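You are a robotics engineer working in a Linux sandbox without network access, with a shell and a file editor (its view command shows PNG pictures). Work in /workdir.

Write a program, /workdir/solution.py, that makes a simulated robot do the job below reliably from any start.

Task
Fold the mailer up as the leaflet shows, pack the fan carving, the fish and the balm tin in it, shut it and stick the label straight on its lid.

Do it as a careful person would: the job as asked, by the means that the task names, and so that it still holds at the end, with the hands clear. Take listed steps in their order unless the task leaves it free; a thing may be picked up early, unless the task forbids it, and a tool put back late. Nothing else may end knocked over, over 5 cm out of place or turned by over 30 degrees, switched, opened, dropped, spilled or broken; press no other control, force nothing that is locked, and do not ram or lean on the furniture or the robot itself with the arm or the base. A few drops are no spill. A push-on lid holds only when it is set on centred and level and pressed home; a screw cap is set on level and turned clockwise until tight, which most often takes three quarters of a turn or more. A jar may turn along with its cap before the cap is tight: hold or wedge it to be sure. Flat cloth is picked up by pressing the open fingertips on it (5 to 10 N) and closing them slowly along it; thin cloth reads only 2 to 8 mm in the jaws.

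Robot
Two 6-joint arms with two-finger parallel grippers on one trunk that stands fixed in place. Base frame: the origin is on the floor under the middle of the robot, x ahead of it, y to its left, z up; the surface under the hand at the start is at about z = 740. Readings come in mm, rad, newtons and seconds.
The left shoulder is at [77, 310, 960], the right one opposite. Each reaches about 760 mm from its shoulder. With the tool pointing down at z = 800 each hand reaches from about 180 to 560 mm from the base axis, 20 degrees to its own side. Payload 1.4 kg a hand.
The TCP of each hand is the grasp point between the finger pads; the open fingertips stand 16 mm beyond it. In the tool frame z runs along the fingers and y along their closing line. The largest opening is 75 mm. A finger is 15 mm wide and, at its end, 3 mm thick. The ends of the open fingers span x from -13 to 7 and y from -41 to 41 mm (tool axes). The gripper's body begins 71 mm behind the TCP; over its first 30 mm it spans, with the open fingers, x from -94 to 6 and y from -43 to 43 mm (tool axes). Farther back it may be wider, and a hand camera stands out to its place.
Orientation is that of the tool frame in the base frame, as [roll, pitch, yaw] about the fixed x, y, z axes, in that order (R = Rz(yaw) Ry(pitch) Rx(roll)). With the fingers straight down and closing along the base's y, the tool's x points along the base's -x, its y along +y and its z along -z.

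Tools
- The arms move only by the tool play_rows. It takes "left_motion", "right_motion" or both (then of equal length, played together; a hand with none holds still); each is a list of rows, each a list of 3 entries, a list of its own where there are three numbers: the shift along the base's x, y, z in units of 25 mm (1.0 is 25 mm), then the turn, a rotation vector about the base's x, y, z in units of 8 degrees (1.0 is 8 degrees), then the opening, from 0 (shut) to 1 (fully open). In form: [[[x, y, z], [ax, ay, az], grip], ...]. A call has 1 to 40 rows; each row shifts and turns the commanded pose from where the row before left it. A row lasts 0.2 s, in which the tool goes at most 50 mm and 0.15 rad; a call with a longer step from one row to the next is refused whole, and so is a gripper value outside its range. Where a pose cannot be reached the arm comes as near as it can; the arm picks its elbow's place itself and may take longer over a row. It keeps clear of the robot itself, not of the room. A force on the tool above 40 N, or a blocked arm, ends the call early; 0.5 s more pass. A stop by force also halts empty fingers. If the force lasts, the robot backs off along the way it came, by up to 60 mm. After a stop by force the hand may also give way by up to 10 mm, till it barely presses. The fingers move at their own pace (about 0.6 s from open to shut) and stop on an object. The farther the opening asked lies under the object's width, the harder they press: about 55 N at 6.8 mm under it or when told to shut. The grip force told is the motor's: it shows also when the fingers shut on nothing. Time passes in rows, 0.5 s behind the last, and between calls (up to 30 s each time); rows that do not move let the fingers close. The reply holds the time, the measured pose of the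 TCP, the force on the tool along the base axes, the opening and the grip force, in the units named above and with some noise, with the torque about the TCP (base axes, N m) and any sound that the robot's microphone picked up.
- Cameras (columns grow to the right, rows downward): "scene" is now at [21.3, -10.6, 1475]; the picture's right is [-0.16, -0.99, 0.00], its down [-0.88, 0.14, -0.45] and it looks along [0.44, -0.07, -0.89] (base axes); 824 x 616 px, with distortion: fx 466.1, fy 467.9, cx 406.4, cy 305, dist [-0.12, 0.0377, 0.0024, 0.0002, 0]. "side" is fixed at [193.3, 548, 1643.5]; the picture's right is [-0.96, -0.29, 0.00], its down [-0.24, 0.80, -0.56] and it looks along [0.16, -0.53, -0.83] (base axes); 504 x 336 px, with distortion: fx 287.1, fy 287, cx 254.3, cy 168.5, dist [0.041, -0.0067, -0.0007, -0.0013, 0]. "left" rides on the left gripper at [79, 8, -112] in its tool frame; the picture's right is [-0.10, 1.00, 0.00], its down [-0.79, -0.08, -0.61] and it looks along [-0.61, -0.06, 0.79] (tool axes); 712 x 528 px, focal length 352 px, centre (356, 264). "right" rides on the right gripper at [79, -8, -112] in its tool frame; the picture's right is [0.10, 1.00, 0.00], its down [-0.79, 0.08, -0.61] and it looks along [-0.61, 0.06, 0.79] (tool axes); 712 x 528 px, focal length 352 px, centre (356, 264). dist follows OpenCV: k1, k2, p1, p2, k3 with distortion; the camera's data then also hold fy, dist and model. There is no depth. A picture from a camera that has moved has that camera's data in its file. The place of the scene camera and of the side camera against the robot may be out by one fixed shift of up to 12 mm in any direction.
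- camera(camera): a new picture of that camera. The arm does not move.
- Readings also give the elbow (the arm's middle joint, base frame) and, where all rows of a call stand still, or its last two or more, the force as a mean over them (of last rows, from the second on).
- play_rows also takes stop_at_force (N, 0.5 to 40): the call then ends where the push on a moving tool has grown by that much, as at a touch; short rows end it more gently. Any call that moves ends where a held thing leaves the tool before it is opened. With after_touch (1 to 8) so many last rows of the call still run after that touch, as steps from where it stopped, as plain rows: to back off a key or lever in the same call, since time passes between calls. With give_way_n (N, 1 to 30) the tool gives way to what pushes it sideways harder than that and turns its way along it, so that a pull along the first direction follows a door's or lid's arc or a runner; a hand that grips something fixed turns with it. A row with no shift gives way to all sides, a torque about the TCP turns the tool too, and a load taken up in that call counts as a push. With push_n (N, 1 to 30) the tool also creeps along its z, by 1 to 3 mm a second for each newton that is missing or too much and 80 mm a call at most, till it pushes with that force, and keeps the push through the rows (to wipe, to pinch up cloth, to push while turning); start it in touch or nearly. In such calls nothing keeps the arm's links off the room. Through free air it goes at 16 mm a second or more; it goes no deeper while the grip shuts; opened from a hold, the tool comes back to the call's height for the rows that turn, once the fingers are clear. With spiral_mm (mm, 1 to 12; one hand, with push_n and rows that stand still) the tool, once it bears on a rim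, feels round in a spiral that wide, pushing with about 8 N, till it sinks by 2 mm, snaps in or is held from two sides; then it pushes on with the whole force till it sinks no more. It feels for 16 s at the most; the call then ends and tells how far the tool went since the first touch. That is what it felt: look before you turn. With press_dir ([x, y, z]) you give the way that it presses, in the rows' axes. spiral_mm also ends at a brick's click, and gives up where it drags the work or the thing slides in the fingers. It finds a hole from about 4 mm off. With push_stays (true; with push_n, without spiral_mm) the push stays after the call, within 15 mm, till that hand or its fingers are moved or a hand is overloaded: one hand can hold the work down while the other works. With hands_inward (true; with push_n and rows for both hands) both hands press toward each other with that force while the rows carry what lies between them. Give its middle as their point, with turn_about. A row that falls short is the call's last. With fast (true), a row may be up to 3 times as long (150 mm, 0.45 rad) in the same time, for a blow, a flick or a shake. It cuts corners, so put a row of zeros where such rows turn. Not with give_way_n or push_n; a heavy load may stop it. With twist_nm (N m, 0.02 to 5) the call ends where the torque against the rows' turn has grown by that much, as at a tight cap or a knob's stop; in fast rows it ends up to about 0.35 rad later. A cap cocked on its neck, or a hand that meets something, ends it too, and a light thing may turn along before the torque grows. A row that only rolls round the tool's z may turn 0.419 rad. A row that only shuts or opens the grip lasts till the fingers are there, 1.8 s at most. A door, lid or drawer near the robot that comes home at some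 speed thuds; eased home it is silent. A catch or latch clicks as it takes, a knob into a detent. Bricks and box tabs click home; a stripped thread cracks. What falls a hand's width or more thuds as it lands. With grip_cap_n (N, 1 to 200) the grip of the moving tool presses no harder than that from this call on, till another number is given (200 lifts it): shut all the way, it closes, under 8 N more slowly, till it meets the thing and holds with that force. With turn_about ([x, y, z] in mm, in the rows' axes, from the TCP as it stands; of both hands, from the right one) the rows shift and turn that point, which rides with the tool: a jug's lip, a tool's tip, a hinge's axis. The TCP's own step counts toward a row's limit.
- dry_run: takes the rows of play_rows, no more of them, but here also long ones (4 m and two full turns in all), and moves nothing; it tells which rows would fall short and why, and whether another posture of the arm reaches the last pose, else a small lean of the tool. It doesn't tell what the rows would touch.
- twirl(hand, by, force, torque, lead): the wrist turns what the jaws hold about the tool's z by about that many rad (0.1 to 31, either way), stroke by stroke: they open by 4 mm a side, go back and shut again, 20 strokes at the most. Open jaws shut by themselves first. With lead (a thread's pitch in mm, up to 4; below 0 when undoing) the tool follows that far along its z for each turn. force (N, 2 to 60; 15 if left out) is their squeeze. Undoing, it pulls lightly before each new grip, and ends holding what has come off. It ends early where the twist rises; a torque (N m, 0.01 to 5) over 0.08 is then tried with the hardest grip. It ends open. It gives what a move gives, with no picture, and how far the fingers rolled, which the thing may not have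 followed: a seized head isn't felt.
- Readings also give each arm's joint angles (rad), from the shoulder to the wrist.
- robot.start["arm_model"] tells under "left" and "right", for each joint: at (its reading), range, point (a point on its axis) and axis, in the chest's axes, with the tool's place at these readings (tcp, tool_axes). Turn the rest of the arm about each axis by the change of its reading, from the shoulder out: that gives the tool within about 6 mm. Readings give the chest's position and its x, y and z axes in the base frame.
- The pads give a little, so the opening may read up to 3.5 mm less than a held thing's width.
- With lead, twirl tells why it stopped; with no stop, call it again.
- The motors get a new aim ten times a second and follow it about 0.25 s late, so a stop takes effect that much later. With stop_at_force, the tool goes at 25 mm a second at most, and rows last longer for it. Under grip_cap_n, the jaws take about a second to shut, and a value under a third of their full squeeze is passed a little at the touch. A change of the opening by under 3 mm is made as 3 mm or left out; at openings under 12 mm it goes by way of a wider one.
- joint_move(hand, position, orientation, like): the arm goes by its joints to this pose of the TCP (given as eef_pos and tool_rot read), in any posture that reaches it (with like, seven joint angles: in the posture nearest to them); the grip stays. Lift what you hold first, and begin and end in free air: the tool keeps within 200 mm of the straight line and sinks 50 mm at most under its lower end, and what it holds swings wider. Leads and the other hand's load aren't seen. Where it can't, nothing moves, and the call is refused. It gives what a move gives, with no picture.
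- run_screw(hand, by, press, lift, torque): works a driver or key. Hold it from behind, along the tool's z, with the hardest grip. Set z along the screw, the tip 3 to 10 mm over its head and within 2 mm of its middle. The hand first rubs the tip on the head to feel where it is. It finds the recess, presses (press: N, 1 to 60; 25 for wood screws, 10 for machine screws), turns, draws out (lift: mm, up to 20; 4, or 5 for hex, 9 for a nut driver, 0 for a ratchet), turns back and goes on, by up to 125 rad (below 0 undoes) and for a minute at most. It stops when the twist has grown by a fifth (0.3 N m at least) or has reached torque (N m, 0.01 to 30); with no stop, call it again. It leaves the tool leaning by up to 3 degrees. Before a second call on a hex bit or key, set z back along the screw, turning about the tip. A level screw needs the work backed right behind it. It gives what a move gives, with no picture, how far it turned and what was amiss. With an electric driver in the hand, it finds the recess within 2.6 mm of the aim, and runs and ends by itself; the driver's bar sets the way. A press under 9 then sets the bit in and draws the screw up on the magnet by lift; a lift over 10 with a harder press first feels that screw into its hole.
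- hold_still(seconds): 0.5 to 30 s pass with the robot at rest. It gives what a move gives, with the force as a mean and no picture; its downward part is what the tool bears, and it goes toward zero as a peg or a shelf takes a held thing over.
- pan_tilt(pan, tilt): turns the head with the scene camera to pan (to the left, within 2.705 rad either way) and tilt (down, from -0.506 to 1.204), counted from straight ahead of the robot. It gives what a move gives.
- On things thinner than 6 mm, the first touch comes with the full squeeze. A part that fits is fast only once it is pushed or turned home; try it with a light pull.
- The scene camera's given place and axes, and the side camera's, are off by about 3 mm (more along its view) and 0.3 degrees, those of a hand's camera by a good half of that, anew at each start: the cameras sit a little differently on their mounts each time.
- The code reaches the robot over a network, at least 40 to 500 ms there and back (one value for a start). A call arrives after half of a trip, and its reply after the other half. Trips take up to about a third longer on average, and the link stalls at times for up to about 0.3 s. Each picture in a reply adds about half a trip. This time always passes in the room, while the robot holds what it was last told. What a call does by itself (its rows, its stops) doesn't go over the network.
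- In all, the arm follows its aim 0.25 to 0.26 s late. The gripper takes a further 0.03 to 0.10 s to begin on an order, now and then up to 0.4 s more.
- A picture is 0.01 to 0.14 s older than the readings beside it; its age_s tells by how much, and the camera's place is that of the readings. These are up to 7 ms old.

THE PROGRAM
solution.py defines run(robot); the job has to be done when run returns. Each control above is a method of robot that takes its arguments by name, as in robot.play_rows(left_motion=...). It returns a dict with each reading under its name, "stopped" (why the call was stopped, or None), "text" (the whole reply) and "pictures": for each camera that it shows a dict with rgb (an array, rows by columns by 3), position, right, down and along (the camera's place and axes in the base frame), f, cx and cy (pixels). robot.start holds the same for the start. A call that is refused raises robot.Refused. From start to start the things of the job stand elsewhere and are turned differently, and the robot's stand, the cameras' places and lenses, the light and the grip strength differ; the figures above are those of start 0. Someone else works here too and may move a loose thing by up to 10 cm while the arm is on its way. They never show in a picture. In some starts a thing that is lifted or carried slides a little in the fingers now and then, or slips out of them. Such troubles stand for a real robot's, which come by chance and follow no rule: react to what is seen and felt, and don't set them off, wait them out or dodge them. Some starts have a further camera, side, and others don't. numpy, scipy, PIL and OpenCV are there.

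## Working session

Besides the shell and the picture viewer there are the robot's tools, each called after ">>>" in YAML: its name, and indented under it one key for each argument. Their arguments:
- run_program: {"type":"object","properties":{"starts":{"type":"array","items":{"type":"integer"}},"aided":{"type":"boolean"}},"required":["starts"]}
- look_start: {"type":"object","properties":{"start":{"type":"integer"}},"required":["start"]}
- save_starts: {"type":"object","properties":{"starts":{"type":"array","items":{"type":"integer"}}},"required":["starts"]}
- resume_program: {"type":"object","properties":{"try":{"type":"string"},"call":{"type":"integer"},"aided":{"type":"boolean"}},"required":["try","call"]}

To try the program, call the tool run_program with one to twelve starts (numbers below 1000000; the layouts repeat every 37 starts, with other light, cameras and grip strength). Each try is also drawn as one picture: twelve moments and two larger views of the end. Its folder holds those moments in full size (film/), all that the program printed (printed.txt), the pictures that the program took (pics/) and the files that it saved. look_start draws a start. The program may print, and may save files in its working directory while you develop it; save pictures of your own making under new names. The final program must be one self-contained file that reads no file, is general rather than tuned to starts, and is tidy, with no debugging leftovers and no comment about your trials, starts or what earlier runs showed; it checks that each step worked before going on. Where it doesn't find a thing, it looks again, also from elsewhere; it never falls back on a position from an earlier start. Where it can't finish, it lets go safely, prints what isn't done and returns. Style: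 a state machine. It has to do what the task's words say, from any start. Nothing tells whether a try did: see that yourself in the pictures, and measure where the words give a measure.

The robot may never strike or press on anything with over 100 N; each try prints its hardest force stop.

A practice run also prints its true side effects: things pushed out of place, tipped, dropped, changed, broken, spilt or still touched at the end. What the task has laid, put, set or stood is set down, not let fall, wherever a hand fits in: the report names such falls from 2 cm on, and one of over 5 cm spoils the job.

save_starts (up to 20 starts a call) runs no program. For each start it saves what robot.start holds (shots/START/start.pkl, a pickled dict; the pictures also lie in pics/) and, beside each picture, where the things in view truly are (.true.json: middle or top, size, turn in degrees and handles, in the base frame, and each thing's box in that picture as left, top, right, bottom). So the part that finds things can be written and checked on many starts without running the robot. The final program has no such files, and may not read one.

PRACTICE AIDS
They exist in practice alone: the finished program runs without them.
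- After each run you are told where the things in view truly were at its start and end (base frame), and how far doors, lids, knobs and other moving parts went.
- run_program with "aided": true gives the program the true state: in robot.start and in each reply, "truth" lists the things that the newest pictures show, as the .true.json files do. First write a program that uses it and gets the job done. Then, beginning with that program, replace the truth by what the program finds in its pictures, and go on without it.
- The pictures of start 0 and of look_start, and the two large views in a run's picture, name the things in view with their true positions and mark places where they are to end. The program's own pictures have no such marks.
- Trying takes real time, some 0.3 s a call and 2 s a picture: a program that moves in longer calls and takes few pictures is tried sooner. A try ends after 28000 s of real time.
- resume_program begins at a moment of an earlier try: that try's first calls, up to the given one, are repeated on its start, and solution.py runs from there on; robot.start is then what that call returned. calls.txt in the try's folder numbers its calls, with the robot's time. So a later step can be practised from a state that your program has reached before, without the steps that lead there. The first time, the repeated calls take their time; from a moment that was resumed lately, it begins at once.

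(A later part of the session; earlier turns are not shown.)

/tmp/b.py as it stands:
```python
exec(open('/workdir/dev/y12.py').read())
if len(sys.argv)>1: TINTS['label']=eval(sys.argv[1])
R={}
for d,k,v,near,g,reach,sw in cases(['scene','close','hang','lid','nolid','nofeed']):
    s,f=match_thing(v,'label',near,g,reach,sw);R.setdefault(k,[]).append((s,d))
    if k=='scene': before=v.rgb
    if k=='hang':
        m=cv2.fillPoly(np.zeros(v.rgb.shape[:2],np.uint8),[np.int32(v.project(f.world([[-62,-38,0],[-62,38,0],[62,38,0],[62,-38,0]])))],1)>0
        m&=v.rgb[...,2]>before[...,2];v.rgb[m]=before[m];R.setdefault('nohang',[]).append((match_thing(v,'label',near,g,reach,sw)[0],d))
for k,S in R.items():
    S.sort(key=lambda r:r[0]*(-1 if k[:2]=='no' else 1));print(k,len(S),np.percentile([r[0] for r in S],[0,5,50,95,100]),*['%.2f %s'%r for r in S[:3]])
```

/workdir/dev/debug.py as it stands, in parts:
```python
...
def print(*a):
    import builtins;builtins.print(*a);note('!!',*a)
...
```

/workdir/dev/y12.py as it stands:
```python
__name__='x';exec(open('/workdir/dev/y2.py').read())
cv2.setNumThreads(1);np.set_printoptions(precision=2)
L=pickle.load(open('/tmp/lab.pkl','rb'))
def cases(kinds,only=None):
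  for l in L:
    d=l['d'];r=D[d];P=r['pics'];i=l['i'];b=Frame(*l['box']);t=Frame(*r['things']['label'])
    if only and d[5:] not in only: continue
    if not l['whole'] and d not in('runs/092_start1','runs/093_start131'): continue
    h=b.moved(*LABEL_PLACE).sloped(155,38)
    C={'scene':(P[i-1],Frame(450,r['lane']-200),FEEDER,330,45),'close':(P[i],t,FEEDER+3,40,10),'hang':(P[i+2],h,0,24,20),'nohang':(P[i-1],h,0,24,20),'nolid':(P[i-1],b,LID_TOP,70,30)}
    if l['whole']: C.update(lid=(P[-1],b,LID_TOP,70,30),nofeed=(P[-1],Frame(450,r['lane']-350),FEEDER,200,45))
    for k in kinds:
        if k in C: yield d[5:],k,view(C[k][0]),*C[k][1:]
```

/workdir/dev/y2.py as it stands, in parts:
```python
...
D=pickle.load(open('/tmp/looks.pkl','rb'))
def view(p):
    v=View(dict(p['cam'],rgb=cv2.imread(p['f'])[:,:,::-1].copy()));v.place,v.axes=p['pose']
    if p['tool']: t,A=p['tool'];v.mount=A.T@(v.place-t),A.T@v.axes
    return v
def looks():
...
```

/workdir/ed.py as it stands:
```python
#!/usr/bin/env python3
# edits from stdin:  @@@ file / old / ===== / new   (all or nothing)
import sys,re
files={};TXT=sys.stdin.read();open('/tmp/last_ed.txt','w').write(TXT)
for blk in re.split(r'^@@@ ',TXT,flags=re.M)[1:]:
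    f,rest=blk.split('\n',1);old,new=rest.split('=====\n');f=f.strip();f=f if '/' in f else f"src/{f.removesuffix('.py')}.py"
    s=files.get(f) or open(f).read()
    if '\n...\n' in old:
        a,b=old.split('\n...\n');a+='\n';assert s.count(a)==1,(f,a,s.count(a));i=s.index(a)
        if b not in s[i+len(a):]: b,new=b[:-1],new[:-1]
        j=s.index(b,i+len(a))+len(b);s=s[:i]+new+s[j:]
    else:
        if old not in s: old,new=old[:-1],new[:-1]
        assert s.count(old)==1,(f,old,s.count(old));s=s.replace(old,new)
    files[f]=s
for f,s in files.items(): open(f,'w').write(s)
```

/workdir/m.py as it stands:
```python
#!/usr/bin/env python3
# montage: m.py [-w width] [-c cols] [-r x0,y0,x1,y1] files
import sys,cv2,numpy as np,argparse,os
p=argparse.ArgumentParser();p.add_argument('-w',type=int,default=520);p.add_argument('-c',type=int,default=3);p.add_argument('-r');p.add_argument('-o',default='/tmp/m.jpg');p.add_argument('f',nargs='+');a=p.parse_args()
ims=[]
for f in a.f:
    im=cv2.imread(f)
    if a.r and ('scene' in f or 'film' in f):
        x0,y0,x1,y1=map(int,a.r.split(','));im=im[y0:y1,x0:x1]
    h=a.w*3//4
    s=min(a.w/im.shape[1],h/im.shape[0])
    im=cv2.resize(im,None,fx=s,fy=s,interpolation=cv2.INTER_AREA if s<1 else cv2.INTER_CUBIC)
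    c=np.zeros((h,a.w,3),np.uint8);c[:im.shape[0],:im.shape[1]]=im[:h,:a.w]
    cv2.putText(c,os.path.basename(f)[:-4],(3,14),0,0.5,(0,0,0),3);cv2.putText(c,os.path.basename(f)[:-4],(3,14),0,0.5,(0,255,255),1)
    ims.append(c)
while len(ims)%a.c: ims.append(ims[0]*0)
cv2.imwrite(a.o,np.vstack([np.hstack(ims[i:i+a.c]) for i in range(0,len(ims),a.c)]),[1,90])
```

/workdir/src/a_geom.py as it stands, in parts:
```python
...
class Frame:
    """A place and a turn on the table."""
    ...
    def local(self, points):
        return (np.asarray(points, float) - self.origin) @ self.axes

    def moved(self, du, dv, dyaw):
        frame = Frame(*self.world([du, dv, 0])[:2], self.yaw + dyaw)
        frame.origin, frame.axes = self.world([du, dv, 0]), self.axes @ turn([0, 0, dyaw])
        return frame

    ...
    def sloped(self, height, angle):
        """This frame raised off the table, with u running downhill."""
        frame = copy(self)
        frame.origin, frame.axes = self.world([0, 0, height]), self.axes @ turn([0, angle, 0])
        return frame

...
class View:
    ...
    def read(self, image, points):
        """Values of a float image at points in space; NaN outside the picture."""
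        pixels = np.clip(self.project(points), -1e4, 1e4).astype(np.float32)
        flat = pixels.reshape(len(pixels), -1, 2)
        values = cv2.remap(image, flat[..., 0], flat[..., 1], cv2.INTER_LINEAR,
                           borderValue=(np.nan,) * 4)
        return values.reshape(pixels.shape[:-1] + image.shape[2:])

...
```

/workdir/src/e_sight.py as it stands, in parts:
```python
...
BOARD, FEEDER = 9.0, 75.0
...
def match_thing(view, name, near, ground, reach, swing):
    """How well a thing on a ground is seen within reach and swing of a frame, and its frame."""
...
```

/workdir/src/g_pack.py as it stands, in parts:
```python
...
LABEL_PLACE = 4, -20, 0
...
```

```bash
cd /workdir && ./ed.py <<'E'
@@@ dev/y12.py
    h=b.moved(*LABEL_PLACE).sloped(155,38)
=====
    h=b.moved(*LABEL_PLACE).sloped(155,38)
    P=list(P);P[i-1]=[p for p in P[:i] if p['name']=='scene'][-1]
E
cat dev/y2.py | head -40; (OMP_NUM_THREADS=1 python3 /tmp/b.py > /tmp/b1.txt 2>&1 &  OMP_NUM_THREADS=1 python3 /tmp/b.py "((-0.15,-0.25,0.22),(0.14,0.12,0.55))" > /tmp/b2.txt 2>&1 & wait); cat /tmp/b1.txt /tmp/b2.txt
```

```text
exec(open('/workdir/dev/data.py').read())
D=pickle.load(open('/tmp/looks.pkl','rb'))
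def view(p):
    v=View(dict(p['cam'],rgb=cv2.imread(p['f'])[:,:,::-1].copy()));v.place,v.axes=p['pose']
    if p['tool']: t,A=p['tool'];v.mount=A.T@(v.place-t),A.T@v.axes
    return v
def looks():
    for d,r in D.items():
        seen=set();P=r['pics']
        for i,p in enumerate(P):
            if p['name']=='left' and p['n']>450:
                tip=p['tool'][0]+p['tool'][1]@FINGERTIP
                for n in GOODS:
                    if n not in r['things']: continue
                    t=Frame(*r['things'][n]);q=t.local(tip)
                    kind='hover' if np.linalg.norm(q-[-10,25,84])<22 else 'low' if np.linalg.norm(q-[0,-8,44])<22 else None
                    if kind and (n,kind) not in seen:
                        if not seen:
                            for m in GOODS: yield d,m,'scene',[x for x in P[:i] if x['name']=='scene'][-1],Frame(*r['things'][m])
                        seen.add((n,kind));yield d,n,kind,p,t
if __name__=='__main__':
    R=[]
    for d,n,kind,p,t in looks():
        v=view(p)
        near=Frame(450,D[d]['lane']+200) if kind=='scene' else t
        s,f=match_thing(v,n,near,BOARD,*((330,180) if kind=='scene' else (120,20)))
        im=tints(v,near);own=np.nanmedian(v.plan(im,t,10,2,BOARD+12).reshape(-1,3),0)
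        R.append((d,n,kind,s,np.r_[t.local(f.origin)[:2],(f.yaw-t.yaw+180)%360-180],own))
    pickle.dump(R,open('/tmp/R.pkl','wb'))
    np.set_printoptions(precision=2)
    for n in GOODS:
        for kind in('scene','hover','low'):
            S=sorted([r for r in R if r[1]==n and r[2]==kind],key=lambda r:r[3]);O=np.array([r[5] for r in S])
            print(n,kind,len(S),'score',np.percentile([r[3] for r in S],[0,5,25,50]),'tint',np.median(O,0),'sd',O.std(0),'min',O.min(0),'max',O.max(0))
            for r in S:
                if r[3]<0.3 or np.hypot(*r[4][:2])>7: print('    ',r[0][5:],'%.2f'%r[3],r[4],r[5])
scene 74 [0.74 0.79 0.85 0.89 0.9 ] 0.74 092_start126 0.75 087_start34 0.75 086_start61
close 74 [0.7  0.76 0.83 0.89 0.9 ] 0.70 088_start108 0.71 085_start0 0.74 093_start135
hang 74 [0.45 0.55 0.67 0.71 0.72] 0.45 093_start131 0.51 089_start121 0.53 086_start61
nohang 74 [0.   0.   0.   0.01 0.02] 0.02 093_start131 0.01 086_start57 0.01 092_start128
lid 72 [0.77 0.83 0.88 0.91 0.91] 0.77 086_start61 0.79 092_start128 0.80 088_start110
nolid 74 [0.   0.   0.   0.02 0.06] 0.06 092_start1 0.05 093_start131 0.05 093_start1
nofeed 72 [0.03 0.04 0.12 0.39 0.43] 0.43 092_start127 0.42 087_start53 0.41 093_start130
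scene 74 [0.65 0.79 0.84 0.88 0.89] 0.65 092_start126 0.77 087_start31 0.78 087_start34
close 74 [0.63 0.75 0.83 0.88 0.9 ] 0.63 093_start5 0.69 085_start0 0.71 092_start17
hang 74 [0.47 0.62 0.68 0.71 0.73] 0.47 093_start131 0.52 089_start121 0.60 088_start107
nohang 74 [0.   0.   0.   0.01 0.02] 0.02 093_start131 0.01 086_start57 0.01 092_start128
lid 72 [0.74 0.83 0.88 0.91 0.92] 0.74 088_start107 0.81 092_start128 0.83 086_start10
nolid 74 [0.   0.   0.   0.01 0.06] 0.06 092_start1 0.05 093_start1 0.05 093_start131
nofeed 72 [0.04 0.05 0.15 0.4  0.44] 0.44 092_start127 0.42 087_start53 0.42 093_start130
```

```bash
cd /workdir && ./ed.py <<'E'
@@@ src/e_sight.py
    return frame if score > (0.5 if name == 'label' and reach > 100 else 0.28) else None
=====
    return frame if score > (np.interp(reach, (24, 330), (0.18, 0.54)) if name == 'label' else 0.28) else None
E
cat > /tmp/g.py <<'E'
__name__='x';exec(open('/workdir/dev/y2.py').read())
cv2.setNumThreads(1);np.set_printoptions(precision=2,suppress=True)
n0=sys.argv[1];R=[]
for d,n,kind,p,t in looks():
    if n!=n0: continue
    v=view(p);near=Frame(450,D[d]['lane']+200) if kind=='scene' else t
    s,f=match_thing(v,n,near,BOARD,*((330,180) if kind=='scene' else (120,20)))
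    R.append((d,n,kind,s,np.r_[t.local(f.origin)[:2],(f.yaw-t.yaw+180)%360-180]))
for kind in('scene','hover','low'):
    S=sorted([r for r in R if r[2]==kind],key=lambda r:r[3])
    print(n0,kind,len(S),'score',np.percentile([r[3] for r in S],[0,5,25,50]),[(r[0][5:],round(float(r[3]),2),r[4].round()) for r in S[:3]])
E
for n in "fan carving" fish "balm tin"; do OMP_NUM_THREADS=1 python3 /tmp/g.py "$n" > "/tmp/g_$n.txt" 2>&1 & done; wait; cat /tmp/g_*.txt; nproc
```

```text
balm tin scene 107 score [0.6  0.64 0.7  0.73] [('084_start1', 0.6, array([2., 1., 4.])), ('093_start1', 0.6, array([2., 1., 4.])), ('092_start1', 0.6, array([2., 1., 4.]))]
balm tin hover 100 score [0.68 0.77 0.82 0.85] [('084_start1', 0.68, array([-0.,  4.,  0.])), ('093_start1', 0.69, array([-0.,  4.,  0.])), ('092_start1', 0.71, array([1., 4., 0.]))]
balm tin low 96 score [0.45 0.55 0.61 0.64] [('089_start118', 0.45, array([ 58., -22.,   0.])), ('083_start3', 0.51, array([-5.,  2.,  0.])), ('086_start52', 0.52, array([-5.,  4.,  0.]))]
fan carving scene 107 score [0.5  0.61 0.63 0.65] [('092_start126', 0.5, array([-5., -1., -4.])), ('083_start12', 0.57, array([-6., -0., -4.])), ('087_start25', 0.6, array([-5., -1., -4.]))]
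fan carving hover 107 score [0.53 0.71 0.75 0.78] [('092_start122', 0.53, array([-0.,  0.,  0.])), ('089_start122', 0.55, array([-3.,  7.,  2.])), ('093_start133', 0.65, array([ 3., -1.,  0.]))]
fan carving low 102 score [0.52 0.69 0.73 0.75] [('092_start122', 0.52, array([-2.,  5.,  2.])), ('093_start133', 0.57, array([1., 7., 5.])), ('084_start1', 0.63, array([-3.,  9.,  8.]))]
fish scene 107 score [0.44 0.65 0.69 0.71] [('084_start1', 0.44, array([ 0.,  0., -2.])), ('093_start1', 0.44, array([-0.,  1., -1.])), ('092_start1', 0.44, array([-0.,  1.,  0.]))]
fish hover 104 score [0.6  0.67 0.84 0.86] [('093_start1', 0.6, array([-0.,  8., -0.])), ('092_start1', 0.65, array([ 0.,  7., -0.])), ('084_start1', 0.65, array([-1.,  7., -0.]))]
fish low 95 score [0.54 0.62 0.81 0.84] [('084_start1', 0.54, array([ 2.,  5., -0.])), ('083_start3', 0.54, array([-4.,  5., -1.])), ('093_start1', 0.55, array([ 2.,  5., -0.]))]
2
```

```bash
cd /workdir && for s in 125 133; do echo == $s; grep -n -i "saved\|Setback\|moved" runs/093_start$s/printed.txt | sed -n 1,30p | cut -c1-200; done; cat dev/debug.py | head -120; cat dev/full.py
```

```text
== 125
1:Setback in pack: the fish is not between the fingers
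2:Setback in pack: the fish is not between the fingers
3:Setback in pack: the fish is not between the fingers
4:Setback in pack: the fish is not between the fingers
5:Setback in pack: the fish is not between the fingers
== 133
1:Setback in pack: the fish is not between the fingers
2:Setback in pack: the fish is not between the fingers
3:Setback in pack: the fish is not between the fingers
4:Setback in pack: the fish is not between the fingers
5:Setback in pack: the fish is not between the fingers

# ======== development harness
import pickle, os, time, traceback, glob
np.set_printoptions(precision=1, suppress=True, linewidth=220)
_out=open('out.txt','w')
import builtins
def note(*a): builtins.print(*[round(x,1) if isinstance(x,(float,np.floating)) else x for x in a],file=_out,flush=True)
SHORT={'front wall':'F','back wall':'B','lid':'L','outer wall':'o','wall top':'t','inner wall':'i','front ear':'fe','back ear':'be','lid wing':'w','tuck flap':'T'}
def short(n):
    n=n[7:]
    for s in('left ','right '):
        if n.startswith(s): return s[0].upper()+SHORT.get(n[len(s):],n[len(s):])
    return SHORT.get(n,n)
class Spy:
    def __init__(s,r,n=0): s._r=r; s.n=n; s.start=r.start; s.Refused=r.Refused; s.T={}; s.now={}; s.clock=0; s.see(r.start); s.log=[]
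    def see(s,rep):
        s.now={**({} if 'left_eef_pos' in rep else s.now),**{t['name']:t for t in rep.get('truth') or []}}; s.T.update(s.now); s.clock=rep.get('clock',s.clock)
    def __getattr__(s,k):
        f=getattr(s._r,k)
        def g(**kw):
            s.n+=1; rep=f(**kw); s.text=rep['text']
            if k!='dry_run': s.see(rep)
            if rep.get('stopped'): note('  STOP',s.n,rep['stopped'])
            snd={x:rep[x] for x in rep if 'sound' in x or 'heard' in x}
            if snd: note('  SOUND',s.n,snd)
            elif any(w in rep['text'] for w in ('click','thud','crack')): note('  TEXT',s.n,[l for l in rep['text'].split('\n') if any(w in l for w in ('click','thud','crack'))])
            if k=='camera':
                c=kw['camera'];p=rep['pictures'][c];cv2.imwrite(f'c{s.n:03d}_{c}.png',p['rgb'][:,:,::-1]);rep=dict(rep,cam=dict({x:v for x,v in p.items() if x!='rgb'},name=c))
            if k!='dry_run': s.log.append((s.n,k,{x:v for x,v in rep.items() if x!='pictures'}))
            return rep
        return g
HIDE=[]
def angles(T): return ' '.join(f"{short(n)}={t['now']:.0f}" for n,t in sorted(T.items()) if 'now' in t and abs(t['now'])>0.5 and short(n) not in HIDE)
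def hide_sides(): HIDE.extend(a+b for a in 'LR' for b in ('o','t','i','fe','be'))
def show(hand,tag=''):
    m=SPY.T.get('mailer',{})
    note(SPY.n,tag,hand.name[0],'t%.0f'%SPY.clock,'at',hand.where(),'miss',hand.miss(),'F',hand.force,'p%.0f'%np.degrees(np.arctan2(*(hand.chain.true_tcp(hand.joints)[1][[0,2],2]*[1,-1]))),'gap',hand.gap,*(['sq',hand.squeeze] if tag=='press_side' else []),'|',m.get('centre'),m.get('yaw'),m.get('tilt'),angles(SPY.now))
def snap(c='scene'):
    SPY.camera(camera=c); note(SPY.n,'pic',c,angles(SPY.now))
PIV={'mailer':(0,0),'mailer right outer wall':(0,-98.3),'mailer left outer wall':(0,98.3),'mailer back wall':(61.5,0),'mailer front wall':(-61.5,0)}
def raw_true():
    T=SPY.now if any(n in SPY.now for n in PIV) else {'mailer':SPY.T['mailer']}
    A=np.array([complex(*v) for n,v in PIV.items() if n in T]);B=np.array([complex(*T[n].get('pivot',T[n]['centre'])[:2]) for n in PIV if n in T])
    r=((B-B.mean())*np.conj(A-A.mean())).sum()+sum(3000*(np.exp(1j*np.radians(T[n]['yaw']+90)) if n=='mailer' else complex(*T[n]['axis'][:2])/(-1j*complex(*v)/abs(complex(*v)))) for n,v in PIV.items() if n in T);r/=abs(r);c=B.mean()-r*A.mean()
    return Frame(c.real,c.imag,np.degrees(np.angle(r)))
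def true_box(job):
    t=raw_true();a,b=[Frame(*f) for f in job.dbg]
    return Frame(*b.world(a.local(t.origin))[:2],t.yaw-a.yaw+b.yaw)
def save(job,tag):
    for o in (job,*job.hands): o.robot=None
    d=dict(job.__dict__);H=[{k:v for k,v in dict(h.__dict__,chain=h.chain.__dict__).items() if k!='other'} for h in job.hands]
    for k in('left','right','hands'):d.pop(k)
    enc=lambda d:{k:(('Frame',v.x,v.y,v.yaw) if isinstance(v,Frame) else v) for k,v in d.items()}
    pickle.dump((enc(d),[enc(h) for h in H]),open(f'state_{SPY.n}.pkl','wb'));note('== saved',SPY.n,tag,'t%.0f'%SPY.clock)
    for o in (job,*job.hands): o.robot=SPY
def load(job,blob):
    d,H=pickle.loads(blob)
    dec=lambda d:{k:(Frame(*v[1:]) if isinstance(v,tuple) and v and isinstance(v[0],str) and v[0]=='Frame' else v) for k,v in d.items()}
    job.__dict__.update(dec(d))
    for h,x in zip(job.hands,H): h.chain.__dict__.update(x.pop('chain'));h.__dict__.update(dec(x))
    for o in (job,*job.hands): o.robot=SPY
from scipy.spatial import cKDTree
def _hexa(a,b,n):
    (x0,x1,y0,y1,z0),(X0,X1,Y0,Y1,z1)=a,b
    g=np.stack(np.meshgrid(*[np.linspace(0,1,k) for k in n],indexing='ij'),-1).reshape(-1,3);g=g[((g==0)|(g==1)).any(1)];i,j,k=g.T
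    return np.c_[(x0+(x1-x0)*i)*(1-k)+(X0+(X1-X0)*i)*k,(y0+(y1-y0)*j)*(1-k)+(Y0+(Y1-Y0)*j)*k,z0+(z1-z0)*k]
_FING=_hexa((-9.5,5.5,0,3,16),(-90,5.5,0,22,-58),(12,2,16));_FING=np.r_[_FING,_hexa((-90,5.5,0,22,-58),(-90,5.5,0,22,-71),(10,3,2))]
_BODY=np.r_[_hexa((-94,6,-43,43,-71),(-94,6,-43,43,-88),(10,9,2)),[(-44+33*cos(a),33*sin(a),z) for a in range(0,360,30) for z in range(-90,-170,-15)]]
_BALL=unit(np.random.default_rng(0).normal(size=(60,3)))
def cloud(h,joints,gap):
    tcp,ax=h.chain.true_tcp(joints);f=_FING+[0,gap/2,0]
    cam=np.r_[_BALL[:30]*16+[79,8*h.side,-112],np.linspace([0,0,-112],[79,8*h.side,-112],8)]
    P,S=h.chain.links(joints+h.chain.offsets)[:2];P=P+h.chain.shift
    parts=dict(finger=np.r_[f,f*[1,-1,1]]@ax.T+tcp,body=_BODY@ax.T+tcp,cam=cam@ax.T+tcp,block=np.r_[_BALL*36+P[4]+S[4]*58,_BALL*30+P[4]*.6+P[3]*.4+S[4]*40],wrist=np.r_[_BALL*40+P[4],_BALL*42+P[3],_BALL*35+P[3]*.75+P[2]*.25])
    return np.concatenate(list(parts.values())),np.repeat(list(parts),[len(v) for v in parts.values()])
WORLD={}
def box_dist(P,fr,lo,hi):
    q=fr.local(P);d=np.maximum(lo-q,q-hi);return np.where(d.max(1)>0,np.linalg.norm(np.maximum(d,0),axis=1),d.max(1))
LONG={'front wall':'front','back wall':'back','outer wall':'outer','wall top':'top','inner wall':'inner','lid wing':'wing','tuck flap':'tuck','lid flap':'tuck'}
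def true_angles(T=None):
    A={}
    for n,t in (T or SPY.T).items():
        if 'now' in t:
            n=n[7:]
            for a,b in LONG.items(): n=n.replace(a,b)
            A[n]=t['now']
    return A
def _fill(o):
    o=np.array(o,np.float32);g=np.stack(np.meshgrid(*[np.linspace(a,b,int((b-a)/5)+2) for a,b in zip(o.min(0),o.max(0))]),-1).reshape(-1,2)
    g=np.r_[g[[cv2.pointPolygonTest(o,tuple(map(float,p)),True)>-0.1 for p in g]],o];return np.c_[g,g[:,0]*0]
_PAN={n:_fill(p[3]) for n,p in PANELS.items() if n!='floor'}
def card_cloud():
    ps=fold(true_box(JOB),true_angles());return np.concatenate([p@ps[n][0].T+ps[n][1] for n,p in _PAN.items()]),np.repeat(list(_PAN),[len(p) for p in _PAN.values()])
_play=Hand.play
def play(h,steps,other=(),**o):
    Q,qn=cloud(h.other,h.other.joints,h.other.gap);tree=cKDTree(Q);best={}
    if WORLD and 'mailer' in SPY.now: C,cn=card_cloud();ct=cKDTree(C)
    else: ct=None
    for k,(j,g,_) in enumerate(steps):
        P,pn=cloud(h,j,g);d,i=tree.query(P,distance_upper_bound=40);m=d.argmin()
        c={'hand':(d[m],k,pn[m],qn[min(i[m],len(qn)-1)])}
        for n,b in WORLD.items(): d=box_dist(P,*b);c[n]=(d.min(),k,pn[d.argmin()])
        d=np.where(pn!='finger',P[:,2]-TABLE,99);c['table']=(d.min(),k,pn[d.argmin()])
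        if ct: far=np.linalg.norm(P-P[np.r_[0,len(_FING)]].mean(0),axis=1)>np.hypot(62,g/2);d,i=ct.query(P[far],distance_upper_bound=20);m=d.argmin();c['card']=(d[m]+7,k,pn[far][m],cn[min(i[m],len(cn)-1)])
        for n,v in c.items(): best[n]=min(best.get(n,v),v)
    for n,v in best.items():
        if v[0]<(7.9 if n=="card" else 12) and not(other and n=='hand'): note('  NEAR',SPY.n+2,h.name,n,'%.0f'%v[0],'step %d/%d'%(v[1],len(steps)),*v[2:])
    _play(h,steps,other,**o)
Hand.play=play
def set_world(job):
    a,b=[Frame(*f) for f in job.dbg];T=job.__dict__.setdefault('things',THINGS)
    fr=lambda n:Frame(*b.world(a.local(T[n]['centre']))[:2],T[n]['yaw']+90)
    if 'label' in T: WORLD['feeder']=fr('label'),np.array([-20,-59,0]),np.array([100,59,75]);WORLD['label']=fr('label'),np.array([-45,-30,72]),np.array([45,30,76])
    if 'fish' in T: WORLD['tray']=fr('fish'),np.array([-125,-65,0]),np.array([125,65,9])
import sys
def caller():
    f=sys._getframe(2)
    while f.f_code.co_name in('go','park','w','pinch'): f=f.f_back
    return f.f_code.co_name
def logged(name):
MAX_SETBACKS=4
```

```bash
cd /workdir && for s in 125 133; do echo == $s; grep -n "== saved" runs/093_start$s/out.txt | tail -12; ls runs/093_start$s/c*_*.png | tail -22 | xargs -n1 basename | tr '\n' ' '; done; sed -n 120,200p dev/debug.py
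```

```text
== 125
222:== saved 458 -> lock_left_side t476
260:== saved 522 -> lock_right_side t557
305:== saved 602 -> pack t652
371:== saved 692 -> recover t745
377:== saved 701 -> pack t756
393:== saved 718 -> recover t778
399:== saved 727 -> pack t789
415:== saved 744 -> recover t811
421:== saved 753 -> pack t822
436:== saved 770 -> recover t843
442:== saved 779 -> pack t855
458:== saved 796 -> recover t876
c703_scene.png c704_scene.png c707_left.png c710_left.png c727_scene.png c728_scene.png c729_scene.png c730_scene.png c733_left.png c736_left.png c753_scene.png c754_scene.png c755_scene.png c756_scene.png c759_left.png c762_left.png c779_scene.png c780_scene.png c781_scene.png c782_scene.png c785_left.png c788_left.png == 133
203:== saved 431 -> lock_left_side t575
238:== saved 491 -> lock_right_side t671
285:== saved 575 -> pack t792
351:== saved 662 -> recover t908
357:== saved 671 -> pack t921
372:== saved 688 -> recover t947
378:== saved 697 -> pack t960
395:== saved 716 -> recover t987
401:== saved 725 -> pack t1000
416:== saved 742 -> recover t1025
422:== saved 751 -> pack t1038
442:== saved 772 -> recover t1067
c673_scene.png c674_scene.png c677_left.png c680_left.png c697_scene.png c698_scene.png c699_scene.png c700_scene.png c703_left.png c706_left.png c725_scene.png c726_scene.png c727_scene.png c728_scene.png c731_left.png c734_left.png c751_scene.png c752_scene.png c753_scene.png c754_scene.png c757_left.png c760_left.png def logged(name):
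    f=getattr(Hand,name)
    def w(h,*a,**k):
        try: f(h,*a,**k)
        finally:
            if h.stance and caller() not in QUIET: show(h,caller()+('*' if name!='sweep' else ''))
    setattr(Hand,name,w)
QUIET=('survey','find_blank')
for _n in('sweep','fly','carry'): logged(_n)
_can=Hand.can_play
def can(h,plans,lean=0):
    ok=_can(h,plans,lean)
    if not ok: note('  SHORT',SPY.n,h.name,'lean',lean,SPY.text[:230].replace('\n',' '))
    return ok
Hand.can_play=can
_refine=Edges.refine
def refine(e,a):
    r=_refine(e,a);SHARES.append(round(r*100));return r
Edges.refine=refine;SHARES=[]
def record(job,n,tag,old):
    b=true_box(job)
    SPY.log.append((n,'loc',dict(tag=tag,box=(b.x,b.y,b.yaw),old=(old.x,old.y,old.yaw),folds=dict(job.folds),now=true_angles(SPY.now),all=true_angles(),truth=dict(SPY.T),fresh=list(SPY.now),dbg=job.dbg,scene_pose=job.scene_pose,
        hands=[dict(joints=h.joints,gap=h.gap,tcp=h.tcp,axes=h.axes,chain=pickle.loads(pickle.dumps(h.chain.__dict__))) for h in job.hands])))
_locate=Bench.locate
def locate(job,*h):
    old=job.box;SHARES.clear();n=SPY.n+1
    try: return _locate(job,*h)
    finally:
        b=job.box;t=true_box(job) if SPY.T else b
        note(n,'LOC %.0f %.0f %.0f'%(b.x,b.y,b.yaw),'moved',old.local(b.origin)[:2],'err',np.r_[t.local(b.origin)[:2],b.yaw-t.yaw],SHARES,'BADLOC'*(not b.near(t,4,1.5)))
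        if SPY.T: record(job,n,job.state,old)
Bench.locate=locate
_fit=Bench.fit
def fit(job,sights,groups,**k):
    _fit(job,sights,groups,**k);A=true_angles();N=true_angles(SPY.now)
    note(SPY.n,'FIT',*['%s=%.0f/%.0f%s%s;'%(n,job.folds[n],A.get(n,-1),'?'*(n not in N),' BADFIT'*bool(n in N and abs(N[n]-job.folds[n])>6)) for g in groups for n in g])
Bench.fit=fit
_match=match_thing
def match_thing(view,name,near,ground,*a):
    s,f=_match(view,name,near,ground,*a);t=true_thing(JOB,name) if name in SPY.T else f
    if sys._getframe(1).f_code.co_name=='see_thing': note(SPY.n,'SEE',name,'%.2f'%s,'at %.0f %.0f %.0f'%(f.x,f.y,f.yaw),'err',np.r_[t.local(f.origin)[:2],(f.yaw-t.yaw+180)%360-180],'?'*(name not in SPY.now),*['h',ground]*(name=='label'))
    return s,f
def print(*a):
    import builtins;builtins.print(*a);note('!!',*a)
def true_thing(job,n):
    a,b=[Frame(*f) for f in job.dbg];t=SPY.T[n];return Frame(*b.world(a.local(t['centre']))[:2],t['yaw']+90)
def thing(n):
    if n in SPY.T: t=SPY.T[n];b=true_box(JOB);f=true_thing(JOB,n);note('   THING',n,b.local(f.origin)[:2],'yaw',f.yaw-b.yaw,'tilt',t['tilt'],t['foot_top_z'],'?'*(n not in SPY.now))
STOP_AT=None;experiment=None
def run(robot):
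    global SPY,JOB,START,THINGS
    START,RESUME_N,RESUME,THINGS=None,0,None,{}
    if RESUMES:
        st=robot.start if 'left_eef_pos' in robot.start else robot.hold_still(seconds=0.5)
        START,RESUME_N,RESUME,THINGS=min(RESUMES,key=lambda r:abs(pickle.loads(r[2])[0].get('clock',0)-st['clock']))
        RESUME_N+=st is not robot.start
    SPY=Spy(robot,RESUME_N)
    if RESUMES: SPY.start=st;SPY.see(st)
    JOB=job=Job(SPY);job.state='find_blank'
    if RESUME: load(job,RESUME);SPY.T={**job.T,**SPY.T};set_world(job)
    else: job.things=dict(SPY.T)
    try:
        if experiment: experiment(job,*job.hands)
        while job.state and job.state!=STOP_AT:
            if job.setbacks>MAX_SETBACKS: note('!! too many');break
            nxt=job.advance(getattr(job,job.state))
            if job.state=='find_blank' and SPY.T: job.dbg=[(f.x,f.y,f.yaw) for f in (raw_true(),job.box)];set_world(job)
            for n in {'check_packing':GOODS,'press_label':['label']}.get(job.state,()): thing(n)
            job.state=nxt and nxt.__name__;job.clock=SPY.clock;job.T=SPY.T;save(job,'-> %s'%job.state)
    except Exception: note('!! '+'\n'.join(l[:150] for l in traceback.format_exc().split('\n') if '^^' not in l)[-700:]);snap()
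    pickle.dump(SPY.log,open('log.pkl','wb'))
MAX_SETBACKS=2
```

```bash
cd /workdir && ./m.py -w 600 -c 2 runs/093_start125/c704_scene.png runs/093_start125/c707_left.png runs/093_start133/c674_scene.png runs/093_start133/c677_left.png; sed -n 305,335p runs/093_start125/out.txt | cut -c1-150; sed -n 285,310p runs/093_start133/out.txt | cut -c1-150
```

```text
== saved 602 -> pack t652
603 LOC 379 79 1 moved [0.3 1. ] err [-0.8 -1.5 -0.2] [50] 
605 hold_side* l t655 at [-23.4  92.8 114.2] miss [ 1.6 -2.2 -0.8] F [-3.8  2.3  0.4] p18 gap 34.0 | [371.0, 76.0, 741.0] -89.0 0 B=90 F=90 Lbe=90 Lfe
607 hold_side l t657 at [-27.6  97.3  40.7] miss [-2.6  2.3 -1.3] F [-0.5  0.2  2.1] p18 gap 34.0 | [371.0, 76.0, 741.0] -89.0 0 B=90 F=90 Lbe=90 Lfe=
609 hold_side l t660 at [-24.4  95.9  40. ] miss [ 0.6  0.9 -2. ] F [-3.3  1.3  1.6] p18 gap 8.9 | [372.0, 76.0, 742.0] -89.0 0 B=90 F=90 Lbe=90 Lfe=9
611 slide_box* l t662 at [-26.2  95.5  41.9] miss [-1.2  0.5 -0.1] F [-1.8  1.8 -0.3] p18 gap 8.9 | [339.0, 2.0, 742.0] -91.0 0 B=90 F=90 Lbe=90 Lfe=9
613 leave_side l t664 at [-26.9  94.9  41.6] miss [-1.9 -0.1 -0.4] F [-0.4  0.6  1.2] p18 gap 25.9 | [339.0, 2.0, 741.0] -91.0 0 B=90 F=90 Lbe=90 Lfe=
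615 leave_side l t666 at [-51.6 190.  124.6] miss [-1.6  0.  -0.4] F [ 2.2 -2.6 -0.2] p18 gap 25.9 | [339.0, 2.0, 741.0] -91.0 0 F=90 Lbe=90 Lfe=90 Li
616 LOC 347 5 -0 moved [-3.3  0.8] err [-1.2 -2.1 -0.1] [50] 
618 pack* l t671 at [297.5 449.8 179.5] miss [-2.5 -0.2 -0.5] F [-3.5 -2.9 -1.5] p-0 gap 25.9 | [339.0, 2.0, 741.0] -91.0 0 Lfe=90 Lo=90 Lt=87
619 SEE fan carving 0.68 at 527 309 -6 err [-2.7 -1.1 -1.5] 
620 SEE fish 0.72 at 451 317 -4 err [-0.2  1.4  0. ] 
621 SEE balm tin 0.76 at 372 320 0 err [1.3 0.8 4. ] 
623 hover* l t677 at [-11.8  25.9  80.2] miss [-1.8  0.9  0.2] F [-7.3 -2.1  0.4] p3 gap 74.5 | [339.0, 2.0, 741.0] -91.0 0 Lbe=90 Lfe=90 Li=93 Lo=90 
624 SEE fan carving 0.86 at 526 324 -0 err [-4.3 13.   3.5] 
624 SEE fan carving 0.86 at 526 324 -0 err [-4.3 13.   3.5] 
626 straddle l t681 at [  1.1 -14.4  39.8] miss [ 1.1  0.6 -1.2] F [0.6 0.  2.8] p7 gap 74.5 | [339.0, 2.0, 741.0] -91.0 0 Lbe=90 Lfe=90 Li=93 Lo=90 L
627 SEE fan carving 0.85 at 525 324 0 err [-5.3 12.9  4. ] 
  NEAR 629 left tray 6 step 2/3 finger
629 touch_down l t683 at [ -0.3 -14.5  18.6] miss [-0.3  0.5 -1.4] F [-0.5 -0.7  2. ] p7 gap 74.5 | [339.0, 2.0, 741.0] -91.0 0 Lbe=90 Lfe=90 Li=93 Lo
  NEAR 631 left tray -1 step 2/3 finger
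631 touch_down l t684 at [ -0.8 -14.9  12.9] miss [-0.8  0.1 -0.5] F [0.3 0.3 1.1] p6 gap 74.5 | [339.0, 2.0, 741.0] -91.0 0 Lbe=90 Lfe=90 Li=93 Lo=90
  NEAR 633 left tray -2 step 0/1 finger
633 touch_down l t685 at [ -0.9 -14.1  11.6] miss [-0.9  0.9 -0.5] F [-3.  -0.8  2.3] p6 gap 74.5 | [339.0, 2.0, 741.0] -91.0 0 Lbe=90 Lfe=90 Li=93 Lo
  NEAR 635 left tray -3 step 0/1 finger
635 touch_down l t686 at [ -0.5 -14.6  10.4] miss [-0.5  0.4 -0.4] F [-0.3  0.5  2.4] p7 gap 74.5 | [339.0, 2.0, 741.0] -91.0 0 Lbe=90 Lfe=90 Li=93 Lo
  NEAR 637 left tray -4 step 0/1 finger
637 touch_down l t687 at [ -0.3 -14.5   9.6] miss [-0.3  0.5  0.1] F [-1.  -0.2  3.8] p7 gap 74.5 | [339.0, 2.0, 741.0] -91.0 0 Lbe=90 Lfe=90 Li=93 Lo
  NEAR 639 left tray -4 step 0/1 finger
639 touch_down l t688 at [ -0.3 -14.6   9.4] miss [-0.3  0.4  1.2] F [0.4 0.8 4.7] p7 gap 74.5 | [339.0, 2.0, 741.0] -91.0 0 Lbe=90 Lfe=90 Li=93 Lo=90
  NEAR 641 left tray -4 step 0/6 finger
== saved 575 -> pack t792
576 LOC 380 123 2 moved [-0.7  1.5] err [-1.3 -0.6 -0.3] [48] 
578 hold_side* l t797 at [-25.6  94.4 114.5] miss [-0.6 -0.6 -0.5] F [-3.2  2.5 -0.2] p18 gap 34.2 | [370.0, 119.0, 741.0] -88.0 0 B=89 F=90 Lbe=90 Lf
580 hold_side l t799 at [-28.5  95.8  41.4] miss [-3.5  0.8 -0.6] F [0.3 1.2 1.6] p18 gap 34.2 | [370.0, 119.0, 741.0] -88.0 0 B=89 F=90 Lbe=90 Lfe=90
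582 hold_side l t802 at [-27.1  95.2  40.6] miss [-2.1  0.2 -1.4] F [0.8 0.2 0.9] p18 gap 9.2 | [370.0, 118.0, 742.0] -88.0 0 B=89 F=90 Lbe=90 Lfe=90 
584 slide_box* l t805 at [-26.   94.8  41.4] miss [-1.  -0.2 -0.6] F [-3.2  3.9  1.6] p18 gap 9.2 | [340.0, 46.0, 742.0] -90.0 0 B=89 F=90 Lbe=90 Lfe=
586 leave_side l t807 at [-25.6  94.5  41.8] miss [-0.6 -0.5 -0.2] F [-2.2  3.2  0.4] p18 gap 26.2 | [340.0, 46.0, 741.0] -90.0 0 B=89 F=90 Lbe=90 Lfe
588 leave_side l t810 at [-50.3 188.4 124.8] miss [-0.3 -1.6 -0.2] F [ 2.4 -1.5  0.9] p18 gap 26.2 | [340.0, 46.0, 741.0] -90.0 0 B=89 F=90 Lbe=90 Lfe
589 LOC 352 50 0 moved [ 1.8 -2. ] err [-0.  -1.4 -0.3] [50] 
591 pack* l t815 at [299.8 448.8 180.4] miss [-0.2 -1.2  0.4] F [-3.4 -2.3 -2.2] p-0 gap 26.2 | [340.0, 46.0, 741.0] -90.0 0 Lbe=90 Lfe=90 Li=91 Lo=90
592 SEE fan carving 0.68 at 623 368 -6 err [-3.8 -1.4 -4.5] 
593 SEE fish 0.65 at 548 375 -2 err [ 0.7  2.1 -1.5] 
594 SEE balm tin 0.68 at 468 375 0 err [1.6 1.4 1. ] 
596 hover* l t823 at [-14.9  22.4  80.8] miss [-4.9 -2.6  0.8] F [-2.6 -2.1  1.6] p17 gap 74.0 | [340.0, 46.0, 741.0] -90.0 0 Lbe=90 Lfe=90 Li=91 Lo=9
597 SEE fan carving 0.66 at 629 372 2 err [1.8 2.3 3.5] 
597 SEE fan carving 0.77 at 625 381 3 err [-2.3 12.1  4. ] 
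599 straddle l t828 at [ -0.2 -16.5  41.6] miss [-0.2 -1.5  0.6] F [-10.3  -2.7   0.6] p19 gap 74.0 | [340.0, 46.0, 741.0] -90.0 0 Lbe=90 Lfe=90 Li=91
600 SEE fan carving 0.71 at 624 382 5 err [-2.8 13.   6. ] 
602 touch_down l t830 at [ -1.1 -16.7  21. ] miss [-1.1 -1.7  1. ] F [-1.5 -0.4  2.5] p18 gap 74.0 | [340.0, 46.0, 741.0] -90.0 0 Lbe=90 Lfe=90 Li=91 
  NEAR 604 left tray 7 step 3/4 finger
604 touch_down l t833 at [  4.2 -16.6  14.3] miss [ 4.2 -1.6  3.3] F [-7.7 -2.3  2.5] p19 gap 74.1 | [340.0, 46.0, 741.0] -90.0 0 Lbe=90 Lfe=90 Li=91 
  NEAR 606 left tray 6 step 0/1 finger
606 touch_down l t834 at [  1.8 -17.   10.2] miss [ 1.8 -2.   0.5] F [-9.3 -1.9  1.3] p19 gap 74.0 | [340.0, 46.0, 741.0] -90.0 0 Lbe=90 Lfe=90 Li=91 
  NEAR 608 left tray 5 step 0/1 finger
608 touch_down l t836 at [  1.5 -16.9   9.9] miss [ 1.5 -1.9  1.5] F [-0.1 -0.5  1.6] p19 gap 74.0 | [340.0, 46.0, 741.0] -90.0 0 Lbe=90 Lfe=90 Li=91 
  NEAR 610 left tray 3 step 0/1 finger
```

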